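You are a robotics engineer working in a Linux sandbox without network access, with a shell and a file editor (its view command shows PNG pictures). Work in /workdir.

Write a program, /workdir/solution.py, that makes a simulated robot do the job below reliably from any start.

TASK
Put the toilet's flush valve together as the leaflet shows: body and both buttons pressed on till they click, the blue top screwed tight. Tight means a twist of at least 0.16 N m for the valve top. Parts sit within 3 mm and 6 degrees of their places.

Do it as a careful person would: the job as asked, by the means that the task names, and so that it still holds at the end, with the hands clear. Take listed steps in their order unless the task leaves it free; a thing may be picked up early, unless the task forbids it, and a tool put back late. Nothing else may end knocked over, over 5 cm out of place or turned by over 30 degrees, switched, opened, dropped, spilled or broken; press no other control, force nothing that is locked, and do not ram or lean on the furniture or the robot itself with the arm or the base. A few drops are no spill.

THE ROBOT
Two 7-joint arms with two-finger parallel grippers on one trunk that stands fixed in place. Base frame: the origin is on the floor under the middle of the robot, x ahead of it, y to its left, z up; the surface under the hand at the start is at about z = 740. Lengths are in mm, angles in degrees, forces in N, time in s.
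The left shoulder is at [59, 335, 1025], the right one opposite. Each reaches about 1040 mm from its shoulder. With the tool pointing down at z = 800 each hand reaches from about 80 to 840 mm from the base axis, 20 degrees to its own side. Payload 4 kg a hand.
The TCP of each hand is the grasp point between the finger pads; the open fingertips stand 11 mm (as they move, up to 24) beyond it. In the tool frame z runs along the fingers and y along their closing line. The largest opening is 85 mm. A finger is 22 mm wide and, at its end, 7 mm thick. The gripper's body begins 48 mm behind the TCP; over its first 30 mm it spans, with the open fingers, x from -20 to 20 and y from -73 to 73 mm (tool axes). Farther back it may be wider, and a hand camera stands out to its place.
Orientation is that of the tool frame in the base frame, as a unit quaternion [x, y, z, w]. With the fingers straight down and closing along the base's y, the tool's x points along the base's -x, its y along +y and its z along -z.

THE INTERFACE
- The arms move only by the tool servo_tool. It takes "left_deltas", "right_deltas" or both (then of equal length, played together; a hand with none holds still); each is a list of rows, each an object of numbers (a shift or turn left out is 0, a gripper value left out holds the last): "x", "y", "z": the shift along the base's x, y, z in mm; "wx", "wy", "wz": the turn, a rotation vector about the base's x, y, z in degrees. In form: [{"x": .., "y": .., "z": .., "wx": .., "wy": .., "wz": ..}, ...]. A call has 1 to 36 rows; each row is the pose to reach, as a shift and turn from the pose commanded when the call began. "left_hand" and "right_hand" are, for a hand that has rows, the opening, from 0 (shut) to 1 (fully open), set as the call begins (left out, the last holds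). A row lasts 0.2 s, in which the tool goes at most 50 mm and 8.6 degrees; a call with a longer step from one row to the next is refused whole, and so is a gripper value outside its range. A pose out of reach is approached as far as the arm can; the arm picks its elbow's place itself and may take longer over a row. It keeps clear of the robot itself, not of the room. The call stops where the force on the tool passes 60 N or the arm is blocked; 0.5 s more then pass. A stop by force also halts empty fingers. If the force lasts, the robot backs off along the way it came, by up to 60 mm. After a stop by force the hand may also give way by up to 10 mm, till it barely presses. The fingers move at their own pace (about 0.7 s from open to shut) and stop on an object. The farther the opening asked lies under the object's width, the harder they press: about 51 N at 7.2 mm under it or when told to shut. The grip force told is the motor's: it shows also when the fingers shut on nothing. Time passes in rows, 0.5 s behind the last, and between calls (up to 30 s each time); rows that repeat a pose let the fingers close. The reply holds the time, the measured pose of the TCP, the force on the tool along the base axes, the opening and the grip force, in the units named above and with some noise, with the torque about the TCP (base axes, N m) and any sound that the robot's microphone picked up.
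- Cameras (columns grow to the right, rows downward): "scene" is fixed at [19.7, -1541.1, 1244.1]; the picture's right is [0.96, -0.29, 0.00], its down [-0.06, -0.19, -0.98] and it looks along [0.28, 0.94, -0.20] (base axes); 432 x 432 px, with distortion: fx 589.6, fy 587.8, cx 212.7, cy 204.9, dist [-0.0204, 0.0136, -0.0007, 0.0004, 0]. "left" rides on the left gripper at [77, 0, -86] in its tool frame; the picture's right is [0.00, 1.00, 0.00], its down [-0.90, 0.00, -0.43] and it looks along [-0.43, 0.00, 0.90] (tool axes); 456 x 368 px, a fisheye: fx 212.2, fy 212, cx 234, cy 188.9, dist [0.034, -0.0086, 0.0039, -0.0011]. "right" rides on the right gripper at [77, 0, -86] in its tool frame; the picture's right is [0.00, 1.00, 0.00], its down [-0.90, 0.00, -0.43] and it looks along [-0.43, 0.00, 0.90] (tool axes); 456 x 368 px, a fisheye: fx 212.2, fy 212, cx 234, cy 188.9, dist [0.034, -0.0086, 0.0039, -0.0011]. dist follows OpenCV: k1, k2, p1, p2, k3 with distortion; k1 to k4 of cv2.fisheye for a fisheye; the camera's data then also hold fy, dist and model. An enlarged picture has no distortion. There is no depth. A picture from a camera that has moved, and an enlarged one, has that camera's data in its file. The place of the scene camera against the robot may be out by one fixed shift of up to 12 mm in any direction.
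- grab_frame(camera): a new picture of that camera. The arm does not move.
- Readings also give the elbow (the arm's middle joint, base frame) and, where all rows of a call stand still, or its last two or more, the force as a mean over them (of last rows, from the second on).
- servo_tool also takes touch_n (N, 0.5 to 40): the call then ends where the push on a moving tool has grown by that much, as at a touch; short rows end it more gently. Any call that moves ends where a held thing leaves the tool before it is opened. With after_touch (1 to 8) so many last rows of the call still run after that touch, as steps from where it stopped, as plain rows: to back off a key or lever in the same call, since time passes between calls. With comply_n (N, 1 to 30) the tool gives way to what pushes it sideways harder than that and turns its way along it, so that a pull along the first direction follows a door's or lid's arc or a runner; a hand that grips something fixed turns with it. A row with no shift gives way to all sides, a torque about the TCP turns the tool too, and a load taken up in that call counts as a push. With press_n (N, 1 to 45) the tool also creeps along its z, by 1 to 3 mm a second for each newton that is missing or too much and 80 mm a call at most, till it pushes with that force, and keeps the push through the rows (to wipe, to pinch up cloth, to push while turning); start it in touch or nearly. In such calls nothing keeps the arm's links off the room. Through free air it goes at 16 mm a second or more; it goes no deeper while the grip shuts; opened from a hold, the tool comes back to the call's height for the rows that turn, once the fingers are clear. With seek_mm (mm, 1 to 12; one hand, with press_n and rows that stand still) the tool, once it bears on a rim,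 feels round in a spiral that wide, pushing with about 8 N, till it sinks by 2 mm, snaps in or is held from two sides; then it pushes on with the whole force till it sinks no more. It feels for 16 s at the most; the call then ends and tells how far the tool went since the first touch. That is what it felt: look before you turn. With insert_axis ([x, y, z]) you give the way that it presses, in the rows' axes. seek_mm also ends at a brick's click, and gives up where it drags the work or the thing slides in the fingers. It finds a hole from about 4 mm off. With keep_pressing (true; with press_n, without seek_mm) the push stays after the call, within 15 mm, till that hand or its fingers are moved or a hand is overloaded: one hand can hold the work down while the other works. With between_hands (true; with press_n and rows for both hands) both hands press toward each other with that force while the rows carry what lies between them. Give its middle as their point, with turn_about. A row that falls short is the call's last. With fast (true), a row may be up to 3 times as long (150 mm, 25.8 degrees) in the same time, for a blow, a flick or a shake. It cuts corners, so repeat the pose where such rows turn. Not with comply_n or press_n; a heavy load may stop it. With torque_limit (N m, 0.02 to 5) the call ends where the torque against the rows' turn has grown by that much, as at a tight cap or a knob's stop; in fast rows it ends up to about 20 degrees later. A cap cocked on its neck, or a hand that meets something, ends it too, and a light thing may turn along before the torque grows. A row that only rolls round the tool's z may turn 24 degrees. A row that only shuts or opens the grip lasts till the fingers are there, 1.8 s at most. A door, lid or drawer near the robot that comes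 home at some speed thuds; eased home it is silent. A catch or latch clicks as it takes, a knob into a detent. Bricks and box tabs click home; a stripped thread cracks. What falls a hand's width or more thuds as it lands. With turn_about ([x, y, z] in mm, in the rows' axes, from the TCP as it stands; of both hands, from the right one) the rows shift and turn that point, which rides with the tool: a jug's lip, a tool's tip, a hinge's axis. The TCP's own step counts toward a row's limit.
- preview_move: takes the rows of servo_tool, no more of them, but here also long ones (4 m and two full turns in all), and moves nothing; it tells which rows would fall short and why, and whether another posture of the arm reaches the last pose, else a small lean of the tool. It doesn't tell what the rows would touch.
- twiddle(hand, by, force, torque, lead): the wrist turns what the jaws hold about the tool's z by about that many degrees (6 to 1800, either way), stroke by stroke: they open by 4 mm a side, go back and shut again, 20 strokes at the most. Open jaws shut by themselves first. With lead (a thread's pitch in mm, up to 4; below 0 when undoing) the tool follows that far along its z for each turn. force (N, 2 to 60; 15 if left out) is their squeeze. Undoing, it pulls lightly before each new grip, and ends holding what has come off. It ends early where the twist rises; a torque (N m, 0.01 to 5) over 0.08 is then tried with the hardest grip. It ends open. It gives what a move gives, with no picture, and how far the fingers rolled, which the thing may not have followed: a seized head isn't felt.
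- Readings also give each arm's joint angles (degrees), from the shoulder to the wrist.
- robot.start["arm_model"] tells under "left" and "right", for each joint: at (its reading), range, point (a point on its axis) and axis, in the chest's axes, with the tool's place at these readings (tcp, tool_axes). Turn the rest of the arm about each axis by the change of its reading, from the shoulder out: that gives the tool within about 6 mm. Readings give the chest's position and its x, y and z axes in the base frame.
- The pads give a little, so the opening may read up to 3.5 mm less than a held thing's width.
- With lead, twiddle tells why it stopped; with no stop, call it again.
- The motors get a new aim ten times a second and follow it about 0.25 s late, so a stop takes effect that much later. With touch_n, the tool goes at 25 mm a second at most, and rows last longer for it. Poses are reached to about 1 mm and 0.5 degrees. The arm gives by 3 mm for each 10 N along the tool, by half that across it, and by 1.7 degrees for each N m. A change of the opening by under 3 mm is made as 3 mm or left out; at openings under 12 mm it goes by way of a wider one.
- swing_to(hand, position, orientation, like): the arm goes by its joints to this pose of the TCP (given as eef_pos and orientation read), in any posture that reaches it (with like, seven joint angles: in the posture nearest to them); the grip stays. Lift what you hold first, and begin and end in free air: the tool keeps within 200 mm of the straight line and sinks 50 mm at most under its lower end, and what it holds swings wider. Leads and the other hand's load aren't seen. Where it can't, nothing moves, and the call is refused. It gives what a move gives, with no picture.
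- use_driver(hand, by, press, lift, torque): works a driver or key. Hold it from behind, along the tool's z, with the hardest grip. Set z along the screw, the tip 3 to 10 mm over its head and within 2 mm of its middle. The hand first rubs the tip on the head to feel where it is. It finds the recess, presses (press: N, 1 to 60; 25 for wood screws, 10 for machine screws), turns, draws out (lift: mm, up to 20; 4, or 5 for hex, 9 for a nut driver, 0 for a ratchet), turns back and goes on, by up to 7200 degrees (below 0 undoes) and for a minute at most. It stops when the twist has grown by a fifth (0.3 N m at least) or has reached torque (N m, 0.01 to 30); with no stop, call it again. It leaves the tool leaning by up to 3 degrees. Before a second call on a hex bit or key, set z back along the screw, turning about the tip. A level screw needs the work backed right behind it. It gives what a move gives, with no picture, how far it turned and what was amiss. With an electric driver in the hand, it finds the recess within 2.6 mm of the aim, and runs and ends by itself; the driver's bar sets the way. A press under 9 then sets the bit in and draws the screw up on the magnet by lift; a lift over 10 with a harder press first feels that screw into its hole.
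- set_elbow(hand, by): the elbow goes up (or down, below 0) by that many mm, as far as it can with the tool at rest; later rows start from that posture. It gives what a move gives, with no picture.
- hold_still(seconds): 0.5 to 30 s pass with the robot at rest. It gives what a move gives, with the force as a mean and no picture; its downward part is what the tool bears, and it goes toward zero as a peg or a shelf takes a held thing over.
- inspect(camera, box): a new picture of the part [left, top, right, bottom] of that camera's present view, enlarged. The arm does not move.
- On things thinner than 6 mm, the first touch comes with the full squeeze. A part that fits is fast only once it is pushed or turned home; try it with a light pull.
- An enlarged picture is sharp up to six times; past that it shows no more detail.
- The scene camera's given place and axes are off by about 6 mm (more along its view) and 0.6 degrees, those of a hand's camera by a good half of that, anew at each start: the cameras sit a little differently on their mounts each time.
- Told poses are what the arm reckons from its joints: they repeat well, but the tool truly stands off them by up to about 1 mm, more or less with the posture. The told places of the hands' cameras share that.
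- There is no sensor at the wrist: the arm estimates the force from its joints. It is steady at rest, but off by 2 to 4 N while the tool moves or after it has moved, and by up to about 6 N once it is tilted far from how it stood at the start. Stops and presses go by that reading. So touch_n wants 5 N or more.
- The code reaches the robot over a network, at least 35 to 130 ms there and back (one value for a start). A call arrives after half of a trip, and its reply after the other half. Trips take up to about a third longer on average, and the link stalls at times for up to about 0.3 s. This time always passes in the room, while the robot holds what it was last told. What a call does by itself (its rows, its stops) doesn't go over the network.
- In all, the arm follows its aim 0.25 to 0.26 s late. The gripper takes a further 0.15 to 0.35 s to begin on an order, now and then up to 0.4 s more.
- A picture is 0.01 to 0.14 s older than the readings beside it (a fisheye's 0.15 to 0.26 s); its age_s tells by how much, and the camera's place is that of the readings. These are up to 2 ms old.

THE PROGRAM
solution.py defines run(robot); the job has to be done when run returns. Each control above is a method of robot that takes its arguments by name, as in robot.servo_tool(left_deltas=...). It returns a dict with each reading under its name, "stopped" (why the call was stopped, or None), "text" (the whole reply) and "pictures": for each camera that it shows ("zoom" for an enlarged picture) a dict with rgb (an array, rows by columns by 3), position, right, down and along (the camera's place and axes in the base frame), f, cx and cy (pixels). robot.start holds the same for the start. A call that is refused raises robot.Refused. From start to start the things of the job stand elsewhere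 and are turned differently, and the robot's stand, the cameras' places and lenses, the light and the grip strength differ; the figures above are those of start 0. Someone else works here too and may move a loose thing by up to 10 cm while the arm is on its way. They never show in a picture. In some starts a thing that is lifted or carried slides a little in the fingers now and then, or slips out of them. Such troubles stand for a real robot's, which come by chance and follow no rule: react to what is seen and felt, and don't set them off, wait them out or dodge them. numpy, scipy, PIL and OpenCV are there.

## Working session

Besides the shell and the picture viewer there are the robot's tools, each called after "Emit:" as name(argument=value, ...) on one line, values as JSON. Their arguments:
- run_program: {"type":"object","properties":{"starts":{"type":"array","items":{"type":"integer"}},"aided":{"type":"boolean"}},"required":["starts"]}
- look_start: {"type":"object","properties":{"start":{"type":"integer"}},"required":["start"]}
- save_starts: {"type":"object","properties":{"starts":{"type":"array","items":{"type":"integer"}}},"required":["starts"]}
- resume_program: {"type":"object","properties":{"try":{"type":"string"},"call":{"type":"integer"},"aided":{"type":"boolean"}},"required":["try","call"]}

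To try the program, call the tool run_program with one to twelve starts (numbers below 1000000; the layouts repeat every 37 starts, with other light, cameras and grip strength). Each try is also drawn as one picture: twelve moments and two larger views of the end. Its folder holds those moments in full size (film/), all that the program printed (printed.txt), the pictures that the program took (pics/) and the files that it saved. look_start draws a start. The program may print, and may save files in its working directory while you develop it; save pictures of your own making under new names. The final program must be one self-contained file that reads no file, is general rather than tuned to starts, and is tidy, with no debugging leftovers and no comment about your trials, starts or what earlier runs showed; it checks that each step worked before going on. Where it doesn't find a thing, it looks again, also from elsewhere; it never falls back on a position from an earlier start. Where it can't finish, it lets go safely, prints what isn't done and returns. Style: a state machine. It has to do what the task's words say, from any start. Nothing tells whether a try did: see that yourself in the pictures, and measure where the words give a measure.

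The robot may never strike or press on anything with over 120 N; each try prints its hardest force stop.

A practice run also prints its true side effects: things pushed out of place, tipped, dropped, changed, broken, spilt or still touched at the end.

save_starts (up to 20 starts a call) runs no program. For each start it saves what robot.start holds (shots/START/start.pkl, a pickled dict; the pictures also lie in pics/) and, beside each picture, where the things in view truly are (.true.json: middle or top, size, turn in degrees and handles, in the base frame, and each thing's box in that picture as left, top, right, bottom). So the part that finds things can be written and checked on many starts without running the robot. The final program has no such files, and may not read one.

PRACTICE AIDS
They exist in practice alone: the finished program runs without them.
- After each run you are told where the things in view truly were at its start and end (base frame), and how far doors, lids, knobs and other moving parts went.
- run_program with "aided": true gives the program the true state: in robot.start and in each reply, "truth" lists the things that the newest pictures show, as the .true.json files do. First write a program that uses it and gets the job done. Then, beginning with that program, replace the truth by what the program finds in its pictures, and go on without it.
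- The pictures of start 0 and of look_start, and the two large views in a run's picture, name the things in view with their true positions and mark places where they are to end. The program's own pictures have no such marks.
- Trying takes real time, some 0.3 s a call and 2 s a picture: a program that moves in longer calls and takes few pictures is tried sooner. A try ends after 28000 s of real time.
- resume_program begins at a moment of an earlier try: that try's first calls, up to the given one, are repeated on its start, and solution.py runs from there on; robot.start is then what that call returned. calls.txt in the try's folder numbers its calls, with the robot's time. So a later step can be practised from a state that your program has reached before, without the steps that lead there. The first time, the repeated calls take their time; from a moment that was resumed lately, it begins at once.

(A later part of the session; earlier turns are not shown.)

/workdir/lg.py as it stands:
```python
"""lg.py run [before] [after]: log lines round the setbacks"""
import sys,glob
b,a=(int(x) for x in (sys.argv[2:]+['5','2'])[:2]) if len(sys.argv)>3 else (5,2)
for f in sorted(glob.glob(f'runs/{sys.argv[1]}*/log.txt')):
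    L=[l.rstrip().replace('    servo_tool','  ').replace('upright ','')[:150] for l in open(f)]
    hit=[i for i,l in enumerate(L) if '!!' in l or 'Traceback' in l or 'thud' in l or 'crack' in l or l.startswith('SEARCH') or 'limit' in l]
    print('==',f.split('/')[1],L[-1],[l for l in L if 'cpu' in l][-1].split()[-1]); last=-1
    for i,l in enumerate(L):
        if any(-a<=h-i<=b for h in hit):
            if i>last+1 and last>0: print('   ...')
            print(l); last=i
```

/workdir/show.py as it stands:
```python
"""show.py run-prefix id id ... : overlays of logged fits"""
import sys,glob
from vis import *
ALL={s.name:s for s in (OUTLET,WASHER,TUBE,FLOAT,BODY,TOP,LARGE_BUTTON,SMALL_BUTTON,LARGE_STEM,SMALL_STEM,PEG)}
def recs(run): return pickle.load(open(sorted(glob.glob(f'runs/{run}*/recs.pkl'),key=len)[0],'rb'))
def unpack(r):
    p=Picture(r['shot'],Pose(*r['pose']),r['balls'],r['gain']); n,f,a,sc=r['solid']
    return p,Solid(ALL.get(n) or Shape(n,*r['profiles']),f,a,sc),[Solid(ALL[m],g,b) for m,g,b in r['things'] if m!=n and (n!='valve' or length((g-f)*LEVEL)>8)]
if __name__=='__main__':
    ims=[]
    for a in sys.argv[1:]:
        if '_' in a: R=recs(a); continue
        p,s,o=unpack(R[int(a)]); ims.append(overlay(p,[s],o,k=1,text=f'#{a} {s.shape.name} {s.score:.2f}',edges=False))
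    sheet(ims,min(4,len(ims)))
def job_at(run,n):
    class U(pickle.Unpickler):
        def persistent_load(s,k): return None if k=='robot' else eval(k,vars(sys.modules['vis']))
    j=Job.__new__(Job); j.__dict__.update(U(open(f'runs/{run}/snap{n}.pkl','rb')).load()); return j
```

Emit:
run_program(starts=[52,54,41,44,49,42,55,47,40,50], aided=true)

```text
start 52: the program ran to its end; ended at 427 s after 257 calls; force stops 0; side effects: none; picture: runs/025_start52/film.png
truly, at the start (base frame, mm): valve outlet middle [450.0, -32.0, 784.0], turned 102.0 degrees; outlet washer middle [400.0, 94.0, 759.0], turned -91.0 degrees; lift tube middle [290.0, -23.0, 782.0], turned -71.0 degrees; ring float middle [433.0, 189.0, 765.0], turned -91.0 degrees; valve body middle [566.0, 79.0, 777.0], turned -114.0 degrees; valve top middle [351.0, -232.0, 762.0], turned 5.0 degrees; large flush button middle [558.0, -97.0, 756.0], turned 100.0 degrees; small flush button middle [368.0, 30.0, 756.0], turned -144.0 degrees; flush valve leaflet middle [750.0, -134.0, 873.0], turned -91.0 degrees; flush valve board middle [468.0, -27.0, 752.0], turned -91.0 degrees
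truly, at the end (base frame, mm): valve outlet middle [450.0, -28.0, 784.0], turned 98.0 degrees; outlet washer middle [450.0, -28.0, 781.0], turned -87.0 degrees; lift tube middle [450.0, -28.0, 826.0], turned -70.0 degrees; ring float middle [450.0, -29.0, 805.0], turned -91.0 degrees; valve body middle [450.0, -28.0, 818.0], turned 135.0 degrees; valve top middle [450.0, -28.0, 875.0], turned 5.0 degrees; large flush button middle [438.0, -29.0, 888.0], turned 94.0 degrees; small flush button middle [466.0, -27.0, 888.0], turned -146.0 degrees
The valve is assembled.

start 54: the program ran to its end; ended at 469 s after 261 calls; force stops 0; side effects: none; picture: runs/025_start54/film.png
truly, at the start (base frame, mm): valve outlet middle [433.0, -37.0, 784.0], turned 18.0 degrees; outlet washer middle [326.0, 60.0, 759.0], turned -88.0 degrees; lift tube middle [267.0, -173.0, 790.0], turned -93.0 degrees; ring float middle [353.0, 156.0, 765.0], turned -88.0 degrees; valve body middle [527.0, -219.0, 777.0], turned 40.0 degrees; valve top middle [400.0, -359.0, 759.0], turned -154.0 degrees; large flush button middle [523.0, -43.0, 756.0], turned 87.0 degrees; small flush button middle [493.0, -121.0, 756.0], turned -69.0 degrees; flush valve board middle [399.0, -58.0, 752.0], turned -88.0 degrees; flush valve leaflet middle [717.0, -183.0, 873.0], turned -91.0 degrees
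truly, at the end (base frame, mm): valve outlet middle [427.0, -35.0, 784.0], turned 17.0 degrees; outlet washer middle [428.0, -35.0, 781.0], turned -91.0 degrees; lift tube middle [427.0, -36.0, 826.0], turned -85.0 degrees; ring float middle [428.0, -36.0, 805.0], turned -75.0 degrees; valve body middle [427.0, -35.0, 818.0], turned -79.0 degrees; valve top middle [427.0, -35.0, 875.0], turned -155.0 degrees; large flush button middle [438.0, -30.0, 888.0], turned 73.0 degrees; small flush button middle [413.0, -42.0, 888.0], turned -93.0 degrees; flush valve leaflet middle [717.0, -183.0, 873.0], turned -91.0 degrees
The valve is assembled.

start 41: the program ran to its end; ended at 518 s after 294 calls; force stops 0; side effects: none; picture: runs/025_start41/film.png
truly, at the start (base frame, mm): valve outlet middle [440.0, 135.0, 784.0], turned 147.0 degrees; outlet washer middle [389.0, 237.0, 759.0], turned -91.0 degrees; lift tube middle [558.0, 227.0, 790.0], turned 139.0 degrees; ring float middle [421.0, 332.0, 765.0], turned -91.0 degrees; valve body middle [580.0, 59.0, 777.0], turned 40.0 degrees; valve top middle [539.0, -116.0, 762.0], turned 149.0 degrees; large flush button middle [298.0, -117.0, 754.0], turned -19.0 degrees; small flush button middle [298.0, 132.0, 749.0], turned -87.0 degrees; flush valve board middle [456.0, 116.0, 752.0], turned -91.0 degrees; flush valve leaflet middle [785.0, -37.0, 873.0], turned -82.0 degrees
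truly, at the end (base frame, mm): valve outlet middle [440.0, 134.0, 784.0], turned 143.0 degrees; outlet washer middle [440.0, 133.0, 781.0], turned -91.0 degrees; lift tube middle [440.0, 134.0, 826.0], turned 130.0 degrees; ring float middle [441.0, 134.0, 805.0], turned -98.0 degrees; valve body middle [440.0, 134.0, 818.0], turned 30.0 degrees; valve top middle [440.0, 134.0, 875.0], turned 150.0 degrees; large flush button middle [451.0, 128.0, 888.0], turned -15.0 degrees; small flush button middle [426.0, 142.0, 888.0], turned -42.0 degrees
small button, checking: the stems are not in sight
The valve is assembled.

start 44: the program ran to its end; ended at 542 s after 290 calls; force stops 0; side effects: none; picture: runs/025_start44/film.png
truly, at the start (base frame, mm): valve outlet middle [592.0, 73.0, 784.0], turned -147.0 degrees; outlet washer middle [485.0, 165.0, 759.0], turned -90.0 degrees; lift tube middle [422.0, -14.0, 790.0], turned -88.0 degrees; ring float middle [515.0, 260.0, 765.0], turned -90.0 degrees; valve body middle [658.0, -127.0, 777.0], turned -152.0 degrees; valve top middle [536.0, -210.0, 762.0], turned -158.0 degrees; large flush button middle [553.0, 182.0, 757.0], turned 71.0 degrees; small flush button middle [395.0, -188.0, 749.0], turned -90.0 degrees; flush valve board middle [555.0, 45.0, 752.0], turned -90.0 degrees
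truly, at the end (base frame, mm): valve outlet middle [595.0, 71.0, 784.0], turned -141.0 degrees; outlet washer middle [595.0, 72.0, 781.0], turned -91.0 degrees; lift tube middle [595.0, 71.0, 826.0], turned -73.0 degrees; ring float middle [595.0, 71.0, 805.0], turned -82.0 degrees; valve body middle [595.0, 71.0, 818.0], turned -53.0 degrees; valve top middle [595.0, 71.0, 875.0], turned -155.0 degrees; large flush button middle [606.0, 77.0, 888.0], turned 171.0 degrees; small flush button middle [581.0, 65.0, 888.0], turned 126.0 degrees
truly, parts that move: brown carton right top flap turns from 90 (shut) to 0 (open) degrees: -0 at the start, -0 to -0 on the way, -0 at the end; brown carton back top flap turns from 90 (shut) to 0 (open) degrees: 0 at the start, 0 to 0 on the way, 0 at the end
small button, checking: the valve is not in sight
The valve is assembled.

start 49: the program ran to its end; ended at 491 s after 259 calls; force stops 0; side effects: none; picture: runs/025_start49/film.png
truly, at the start (base frame, mm): valve outlet middle [427.0, 51.0, 784.0], turned -26.0 degrees; outlet washer middle [320.0, 145.0, 759.0], turned -87.0 degrees; lift tube middle [584.0, -42.0, 781.0], turned 165.0 degrees; ring float middle [346.0, 241.0, 765.0], turned -87.0 degrees; valve body middle [478.0, -221.0, 777.0], turned -2.0 degrees; valve top middle [285.0, -222.0, 762.0], turned 128.0 degrees; large flush button middle [339.0, 3.0, 756.0], turned 111.0 degrees; small flush button middle [384.0, 161.0, 757.0], turned 133.0 degrees; flush valve leaflet middle [685.0, -89.0, 873.0], turned -91.0 degrees; flush valve board middle [396.0, 28.0, 752.0], turned -87.0 degrees
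truly, at the end (base frame, mm): valve outlet middle [426.0, 51.0, 784.0], turned -29.0 degrees; outlet washer middle [427.0, 51.0, 781.0], turned -84.0 degrees; lift tube middle [426.0, 50.0, 826.0], turned -112.0 degrees; ring float middle [427.0, 50.0, 805.0], turned -94.0 degrees; valve body middle [426.0, 51.0, 818.0], turned -74.0 degrees; valve top middle [426.0, 51.0, 875.0], turned 119.0 degrees; large flush button middle [432.0, 40.0, 888.0], turned 114.0 degrees; small flush button middle [418.0, 65.0, 888.0], turned 138.0 degrees
The valve is assembled.

start 42: the program ran to its end; ended at 402 s after 208 calls; force stops 0; side effects: none; picture: runs/025_start42/film.png
truly, at the start (base frame, mm): valve outlet middle [497.0, -41.0, 784.0], turned -32.0 degrees; outlet washer middle [449.0, 64.0, 759.0], turned -93.0 degrees; lift tube middle [602.0, -2.0, 790.0], turned -54.0 degrees; ring float middle [483.0, 158.0, 765.0], turned -93.0 degrees; valve body middle [616.0, -290.0, 777.0], turned 52.0 degrees; valve top middle [357.0, -175.0, 762.0], turned 115.0 degrees; large flush button middle [377.0, -300.0, 756.0], turned 36.0 degrees; small flush button middle [565.0, -154.0, 756.0], turned -74.0 degrees; flush valve board middle [513.0, -59.0, 752.0], turned -93.0 degrees
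truly, at the end (base frame, mm): valve outlet middle [493.0, -39.0, 784.0], turned -38.0 degrees; outlet washer middle [492.0, -39.0, 781.0], turned -94.0 degrees; lift tube middle [492.0, -40.0, 826.0], turned -72.0 degrees; ring float middle [492.0, -40.0, 805.0], turned -116.0 degrees; valve body middle [493.0, -39.0, 818.0], turned -114.0 degrees; valve top middle [493.0, -39.0, 875.0], turned 115.0 degrees; large flush button middle [377.0, -300.0, 756.0], turned 36.0 degrees; small flush button middle [565.0, -154.0, 756.0], turned -74.0 degrees; flush valve board middle [513.0, -59.0, 752.0], turned -93.0 degrees; flush valve leaflet middle [812.0, -231.0, 873.0], turned -87.0 degrees
top, tightening: the left arm has no way aside
top, checking: the left arm has no way aside
top, checking: the left arm has no way aside
top, checking: the left arm has no way aside
top, checking: the left arm has no way aside
top, checking: the left arm has no way aside
top, checking: the left arm has no way aside
top, checking: the left arm has no way aside
top, checking: the left arm has no way aside
top, checking: the left arm has no way aside
top, checking: the left arm has no way aside
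top, checking: the left arm has no way aside
finishing: the left arm has no way aside
Not done: top, small button, large button.

start 55: the program ran to its end; ended at 606 s after 353 calls; force stops 0; side effects: none; picture: runs/025_start55/film.png
truly, at the start (base frame, mm): valve outlet middle [674.0, 7.0, 784.0], turned 99.0 degrees; outlet washer middle [692.0, 179.0, 759.0], turned -135.0 degrees; lift tube middle [806.0, -7.0, 790.0], turned 71.0 degrees; ring float middle [781.0, 225.0, 765.0], turned -135.0 degrees; valve body middle [508.0, 60.0, 777.0], turned -109.0 degrees; valve top middle [528.0, -133.0, 762.0], turned -71.0 degrees; large flush button middle [596.0, -191.0, 756.0], turned -80.0 degrees; small flush button middle [607.0, 105.0, 756.0], turned -173.0 degrees; flush valve leaflet middle [788.0, -314.0, 873.0], turned -146.0 degrees; flush valve board middle [657.0, 44.0, 752.0], turned -135.0 degrees
truly, at the end (base frame, mm): valve outlet middle [603.0, 20.0, 784.0], turned 99.0 degrees; outlet washer middle [603.0, 19.0, 781.0], turned -135.0 degrees; lift tube middle [603.0, 19.0, 826.0], turned 76.0 degrees; ring float middle [603.0, 19.0, 805.0], turned -129.0 degrees; valve body middle [603.0, 20.0, 818.0], turned 112.0 degrees; valve top middle [603.0, 20.0, 875.0], turned -66.0 degrees; large flush button middle [598.0, 30.0, 888.0], turned 36.0 degrees; small flush button middle [610.0, 5.0, 888.0], turned -126.0 degrees; flush valve leaflet middle [788.0, -314.0, 873.0], turned -146.0 degrees
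large button, picking up: it is not where it was
large button, inserting: the right arm was stopped on its way
large button, setting down: it has shifted in the fingers
large button, setting down: there is no way to a free spot
The valve is assembled.

start 47: the program ran to its end; ended at 460 s after 265 calls; force stops 0; side effects: none; picture: runs/025_start47/film.png
truly, at the start (base frame, mm): valve outlet middle [530.0, 105.0, 784.0], turned -92.0 degrees; outlet washer middle [440.0, 229.0, 759.0], turned -92.0 degrees; lift tube middle [408.0, 137.0, 790.0], turned -61.0 degrees; ring float middle [474.0, 323.0, 765.0], turned -92.0 degrees; valve body middle [417.0, -40.0, 777.0], turned -164.0 degrees; valve top middle [470.0, -186.0, 760.0], turned 52.0 degrees; large flush button middle [461.0, 106.0, 756.0], turned -5.0 degrees; small flush button middle [525.0, 25.0, 756.0], turned -91.0 degrees; flush valve board middle [505.0, 106.0, 752.0], turned -92.0 degrees; flush valve leaflet middle [826.0, -83.0, 873.0], turned -105.0 degrees
truly, at the end (base frame, mm): valve outlet middle [532.0, 104.0, 784.0], turned -93.0 degrees; outlet washer middle [532.0, 103.0, 781.0], turned -89.0 degrees; lift tube middle [532.0, 104.0, 826.0], turned -67.0 degrees; ring float middle [532.0, 103.0, 805.0], turned -87.0 degrees; valve body middle [532.0, 104.0, 818.0], turned 41.0 degrees; valve top middle [532.0, 104.0, 875.0], turned 55.0 degrees; large flush button middle [525.0, 94.0, 888.0], turned 11.0 degrees; small flush button middle [541.0, 117.0, 888.0], turned -92.0 degrees
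truly, parts that move: brown carton right bottom flap turns from 90 (shut) to 0 (open) degrees: -0 at the start, -0 to -0 on the way, -0 at the end; brown carton back bottom flap turns from 90 (shut) to 0 (open) degrees: 0 at the start, 0 to 0 on the way, 0 at the end
The valve is assembled.

start 40: the program ran to its end; ended at 428 s after 264 calls; force stops 0; side effects: none; picture: runs/025_start40/film.png
truly, at the start (base frame, mm): valve outlet middle [516.0, 26.0, 784.0], turned -117.0 degrees; outlet washer middle [439.0, 177.0, 759.0], turned -90.0 degrees; lift tube middle [618.0, 52.0, 790.0], turned 125.0 degrees; ring float middle [470.0, 272.0, 765.0], turned -90.0 degrees; valve body middle [612.0, -102.0, 777.0], turned 138.0 degrees; valve top middle [456.0, -113.0, 762.0], turned -91.0 degrees; large flush button middle [341.0, -105.0, 749.0], turned -167.0 degrees; small flush button middle [436.0, 48.0, 756.0], turned 30.0 degrees; flush valve board middle [509.0, 57.0, 752.0], turned -90.0 degrees; flush valve leaflet middle [833.0, -76.0, 873.0], turned -99.0 degrees
truly, at the end (base frame, mm): valve outlet middle [516.0, 26.0, 784.0], turned -117.0 degrees; outlet washer middle [516.0, 27.0, 781.0], turned -92.0 degrees; lift tube middle [515.0, 26.0, 826.0], turned 132.0 degrees; ring float middle [514.0, 26.0, 805.0], turned -87.0 degrees; valve body middle [516.0, 26.0, 818.0], turned -139.0 degrees; valve top middle [516.0, 26.0, 875.0], turned -87.0 degrees; large flush button middle [515.0, 38.0, 888.0], turned -93.0 degrees; small flush button middle [516.0, 10.0, 888.0], turned 23.0 degrees
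truly, parts that move: brown carton back bottom flap turns from 90 (shut) to 0 (open) degrees: 0 at the start, 0 to 0 on the way, 0 at the end
The valve is assembled.

start 50: the program ran to its end; ended at 494 s after 262 calls; force stops 0; side effects: none; picture: runs/025_start50/film.png
truly, at the start (base frame, mm): valve outlet middle [509.0, -71.0, 784.0], turned -113.0 degrees; outlet washer middle [444.0, 63.0, 759.0], turned -91.0 degrees; lift tube middle [374.0, -106.0, 790.0], turned -113.0 degrees; ring float middle [476.0, 157.0, 765.0], turned -91.0 degrees; valve body middle [540.0, -222.0, 777.0], turned 143.0 degrees; valve top middle [641.0, 1.0, 762.0], turned 102.0 degrees; large flush button middle [357.0, -13.0, 753.0], turned -84.0 degrees; small flush button middle [618.0, -253.0, 756.0], turned -106.0 degrees; flush valve board middle [511.0, -59.0, 752.0], turned -91.0 degrees; flush valve leaflet middle [812.0, -155.0, 873.0], turned -84.0 degrees
truly, at the end (base frame, mm): valve outlet middle [504.0, -75.0, 784.0], turned -114.0 degrees; outlet washer middle [505.0, -76.0, 781.0], turned -95.0 degrees; lift tube middle [505.0, -75.0, 826.0], turned -117.0 degrees; ring float middle [504.0, -76.0, 805.0], turned -99.0 degrees; valve body middle [504.0, -75.0, 818.0], turned -79.0 degrees; valve top middle [504.0, -75.0, 875.0], turned 110.0 degrees; large flush button middle [508.0, -86.0, 888.0], turned -127.0 degrees; small flush button middle [499.0, -60.0, 888.0], turned -113.0 degrees
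truly, parts that move: brown carton back bottom flap turns from 90 (shut) to 0 (open) degrees: 0 at the start, 0 to 0 on the way, 0 at the end; brown carton back wall turns from 90 (shut) to 0 (open) degrees: 178 at the start, 178 to 178 on the way, 178 at the end; brown carton back top flap turns from 90 (shut) to 0 (open) degrees: 0 at the start, 0 to 0 on the way, 0 at the end
The valve is assembled.
```

```bash
cd /workdir
sed -n '/^HOLD/,$p' runs/025_start42/log.txt | head -16 | cut -c1-170; python3 lg.py 025_start55 5 2 | cut -c1-140; python3 lg.py 025_start41 4 4; python3 lg.py 025_start44 5 3; cat why.py
```

```text
HOLD top t=219 cpu=56 
  #52 upright valve 0.56 [492.0,-44.0,820.0] err [-0.6,-3.0,1.6]
    servo_tool l  [493.7,-34.0,819.1] F [-4.0,3.0,0.0] op 57.2 42.1
TIGHTEN top t=238 cpu=58 
  #53 upright valve 0.60 [493.0,-40.0,818.0] err [0.9,0.9,0.0]
    servo_tool r  [492.5,-40.5,893.2] F [0.0,-0.0,2.0] op 58.0 20.9
    servo_tool r touch was asked; the commanded [492.7,-40.6,893.2] F [0.0,0.0,2.0] op 58.0 20.7
    twiddle r  fingers rolled: 980.0 strokes: 6 [493.3,-39.9,886.1] F [0.0,0.0,0.0] op 72.0 0.0
    twiddle r the twist at the wrist rose to fingers rolled: 95.0 strokes: 3 stopped: the twist at the wrist rose to the torque asked for [492.6,-38.4,886.4] F [-0.0,-0.0
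  !! the left arm has no way aside snap 0
RECOVER top t=344 cpu=61 
CHECK top t=349 cpu=61 
  !! the left arm has no way aside snap 1
RECOVER top t=349 cpu=63 
CHECK top t=354 cpu=63 
  !! the left arm has no way aside snap 2
== 025_start55 end t 605.8 cpu=93
CHECK small button t=453 cpu=62
  #65 valve 0.73 [638.0,-18.0,814.0] err [-0.4,0.5,0.6]
CHOOSE large button t=453 cpu=62
PICK large button t=453 cpu=64 right lean 0 h 11 d 7
  #66 loose large button 0.04 [602.0,-188.0,761.0] err [52.2,-40.8,4.2] tilt 91.8/0
  !! it is not where it was snap 1
RECOVER large button t=459 cpu=65
CHOOSE large button t=462 cpu=65
SEARCH large button t=462 cpu=65
  #67 loose large button 0.58 [547.0,-146.0,756.0] err [-1.6,0.4,0.2] tilt 1.2/0
CHOOSE large button t=464 cpu=66
PICK large button t=464 cpu=68 right lean 0 h 11 d 7
  #68 loose large button 0.87 [548.0,-146.0,756.0] err [-0.6,0.2,-0.2] tilt 0.4/0
   r  [548.2,-145.6,775.1] F [-0.0,-1.0,-0.0] op 25.7 29.5
INSERT large button t=476 cpu=69
   r the held thing left the tool;  [577.2,-86.4,875.0] F [-0.0,1.0,1.0] op 16.8 0.1
  !! the right arm was stopped on its way snap 2
RECOVER large button t=478 cpu=69
CHECK large button t=480 cpu=69
   ...
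  #70 large stem 0.85 [633.0,-7.0,884.0]
  #71 small stem 0.00 [643.0,-33.0,885.0]
  #72 large button 0.12 [628.0,-7.0,890.0] err [41.1,74.5,134.1] tilt 2.7/180
  #73 loose large button 0.12 [640.0,-31.0,881.0] err [53.0,51.2,124.5] tilt 27.2/180
CHOOSE large button t=482 cpu=73
SEARCH large button t=482 cpu=73
  #74 loose large button 0.29 [586.0,-81.0,756.0] err [-0.8,1.1,-0.1] tilt 179.4/180
  #75 loose large button 0.41 [586.0,-81.0,756.0] err [-1.0,1.2,-0.1] tilt 179.5/180
   ...
  #79 loose large button 0.40 [587.0,-82.0,756.0] err [-0.2,0.3,-0.1] tilt 179.1/180
   r  [580.1,-91.6,772.5] F [-2.0,0.0,0.0] op 25.9 32.2
INSERT large button t=508 cpu=83
SET_DOWN large button t=508 cpu=83
  #80 load large button 0.36 [513.0,-97.0,783.0] err [-0.2,-0.4,-4.3] tilt 110.6/90
  !! it has shifted in the fingers snap 4
RECOVER large button t=514 cpu=84
INSERT large button t=516 cpu=84
SET_DOWN large button t=516 cpu=84
   r touch was asked; the commanded [512.5,-80.3,772.1] F [-1.0,-0.0,1.0] op 25.9 31.8
  !! there is no way to a free spot snap 6
RECOVER large button t=522 cpu=84
CHOOSE large button t=524 cpu=84
SEARCH large button t=524 cpu=84
  #81 loose large button 0.50 [513.0,-96.0,760.0] err [-1.6,1.3,-0.7] tilt 90.0/90
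CHOOSE large button t=527 cpu=85
== 025_start41 end t 517.6 cpu=78
CHECK top t=345 cpu=45
  #49 valve 0.56 [442.0,134.0,811.0] err [-0.5,0.5,0.6]
  #50 top 0.72 [442.0,135.0,870.0] err [-0.4,0.8,-0.4] tilt 0.1/0
CHOOSE small button t=345 cpu=45
SEARCH small button t=345 cpu=45
  #51 loose small button 0.51 [298.0,133.0,748.0] err [-0.2,1.2,-0.8] tilt 89.9/90
CHOOSE small button t=348 cpu=47
CHECK small button t=348 cpu=47
  #52 valve 0.56 [440.0,134.0,814.0] err [-1.4,0.4,0.1]
  #53 large stem 0.00 [451.0,134.0,885.0]
  #54 small stem 0.00 [424.0,135.0,885.0]
  !! the stems are not in sight snap 0
RECOVER small button t=348 cpu=48
CHECK small button t=352 cpu=48
  #55 valve 0.69 [441.0,135.0,813.0] err [-0.8,0.9,-0.8]
  #56 large stem 0.75 [452.0,129.0,885.0]
== 025_start44 end t 542.1 cpu=75
    swing_to r  [472.6,-462.2,1068.3] F [2.0,-1.0,-1.0] op 70.4 0.0
CHECK top t=403 cpu=59
  #54 valve 0.66 [595.0,72.0,810.0] err [0.2,1.0,0.3]
  #55 top 0.73 [595.0,72.0,870.0] err [0.2,0.9,0.0] tilt 0.6/0
CHOOSE small button t=403 cpu=60
SEARCH small button t=403 cpu=60
  #56 loose small button 0.46 [396.0,-188.0,749.0] err [0.5,0.4,-0.4] tilt 89.6/90
CHOOSE small button t=410 cpu=61
CHECK small button t=410 cpu=61
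  #57 valve 0.00 [595.0,72.0,814.0] err [0.4,0.7,0.0]
  #58 valve 0.02 [445.0,-47.0,814.0] err [-150.2,-117.9,-0.0]
  #59 valve 0.02 [440.0,-56.0,814.0] err [-154.9,-127.0,0.0]
  !! the valve is not in sight snap 0
RECOVER small button t=410 cpu=62
CHECK small button t=415 cpu=62
  #60 valve 0.54 [594.0,72.0,814.0] err [-0.8,1.2,0.3]
from show import *
import vis
from collections import Counter
def why(fn):
    """counts where Scene.follow / route give up"""
    C=Counter(); of=Scene.follow
    def follow(self,stance,path,room=None):
        r=of(self,stance,path,room)
        if r is None:
            course=stance.arm.chain.follow(stance.joints,path)
            if room is not None and of(self,stance,path,None) is not None: k='room'
            elif course is None:
                n=next(i for i in range(1,len(path)+1) if stance.arm.chain.follow(stance.joints,path[:i]) is None); k='joints'+('@0' if n<3 else '')
            else:
                links=np.concatenate([stance.arm.chain.links(j) for j in course[:0:-2]])
                k='links' if self.distance(links).min()<LINK_RADIUS else 'arms'
        else: k='ok'
        C[stance.arm.name[0]+':'+k+('+load' if stance.held else '')]+=1; return r
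    Scene.follow=follow
    try: r=fn()
    except Setback as e: r=e
    Scene.follow=of; return r,dict(C)
def state(j):
    for a in j.arms: print(' ',a.name,np.round(a.pose.point),'J',np.round(a.joints),'op',a.opening,'room',np.round(j.scene.room(a.stance,[a.pose]),1))
def refill(j,run):
    s=j.part.shape
    if s not in j.things:
        c=[Solid(s,*r['solid'][1:]) for r in recs(run) if r['solid'][0]==s.name]; j.things[s]=min(c,key=lambda x:length(x.middle-j.last_seen[s]))
    print('  at',np.round(j.things[s].middle,1),'axis',np.round(j.things[s].axis,3),'bottom',j.things[s].skin[:,2].min().round(1))
```

```bash
cd /workdir && ls && wc -l src/*.py
```

```text
bak
bench.py
both.sh
bsum.py
build.sh
dbg.py
dev_log.py
dev_survey.py
ds.py
e1.py
e10.py
e2.py
e3.py
e4.py
e5.py
e6.py
e7.py
e8.py
e9.py
ed.py
fake.py
fits.pkl
float_fit.png
grid.py
k1.py
lb_fit.png
lg.py
m.png
m1.py
m2.png
m2.py
m3.png
meas.py
mk.sh
montage.py
mounts.pkl
obs.pkl
out_fit.png
p1.py
pics
pr.sh
rows.pkl
runs
sb_fit.png
shots
show.py
solution.py
src
start0
surv.py
t1.py
t10.py
t11.py
t12.py
t13.py
t14.py
t15.py
t16.py
t17.py
t18.py
t19.py
t2.py
t20.py
t3.py
t4.py
t5.py
t6.py
t7.py
t8.py
t9.py
top_fit.png
truth.py
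tube_fit.png
two.sh
vis.py
wash_fit.png
why.py
xlib.py
  161 src/a_base.py
  141 src/b_shapes.py
   48 src/c_hand.py
  332 src/d_vision.py
  233 src/e_arm.py
  256 src/f_scene.py
  144 src/g_finding.py
  565 src/h_job.py
 1880 total
```

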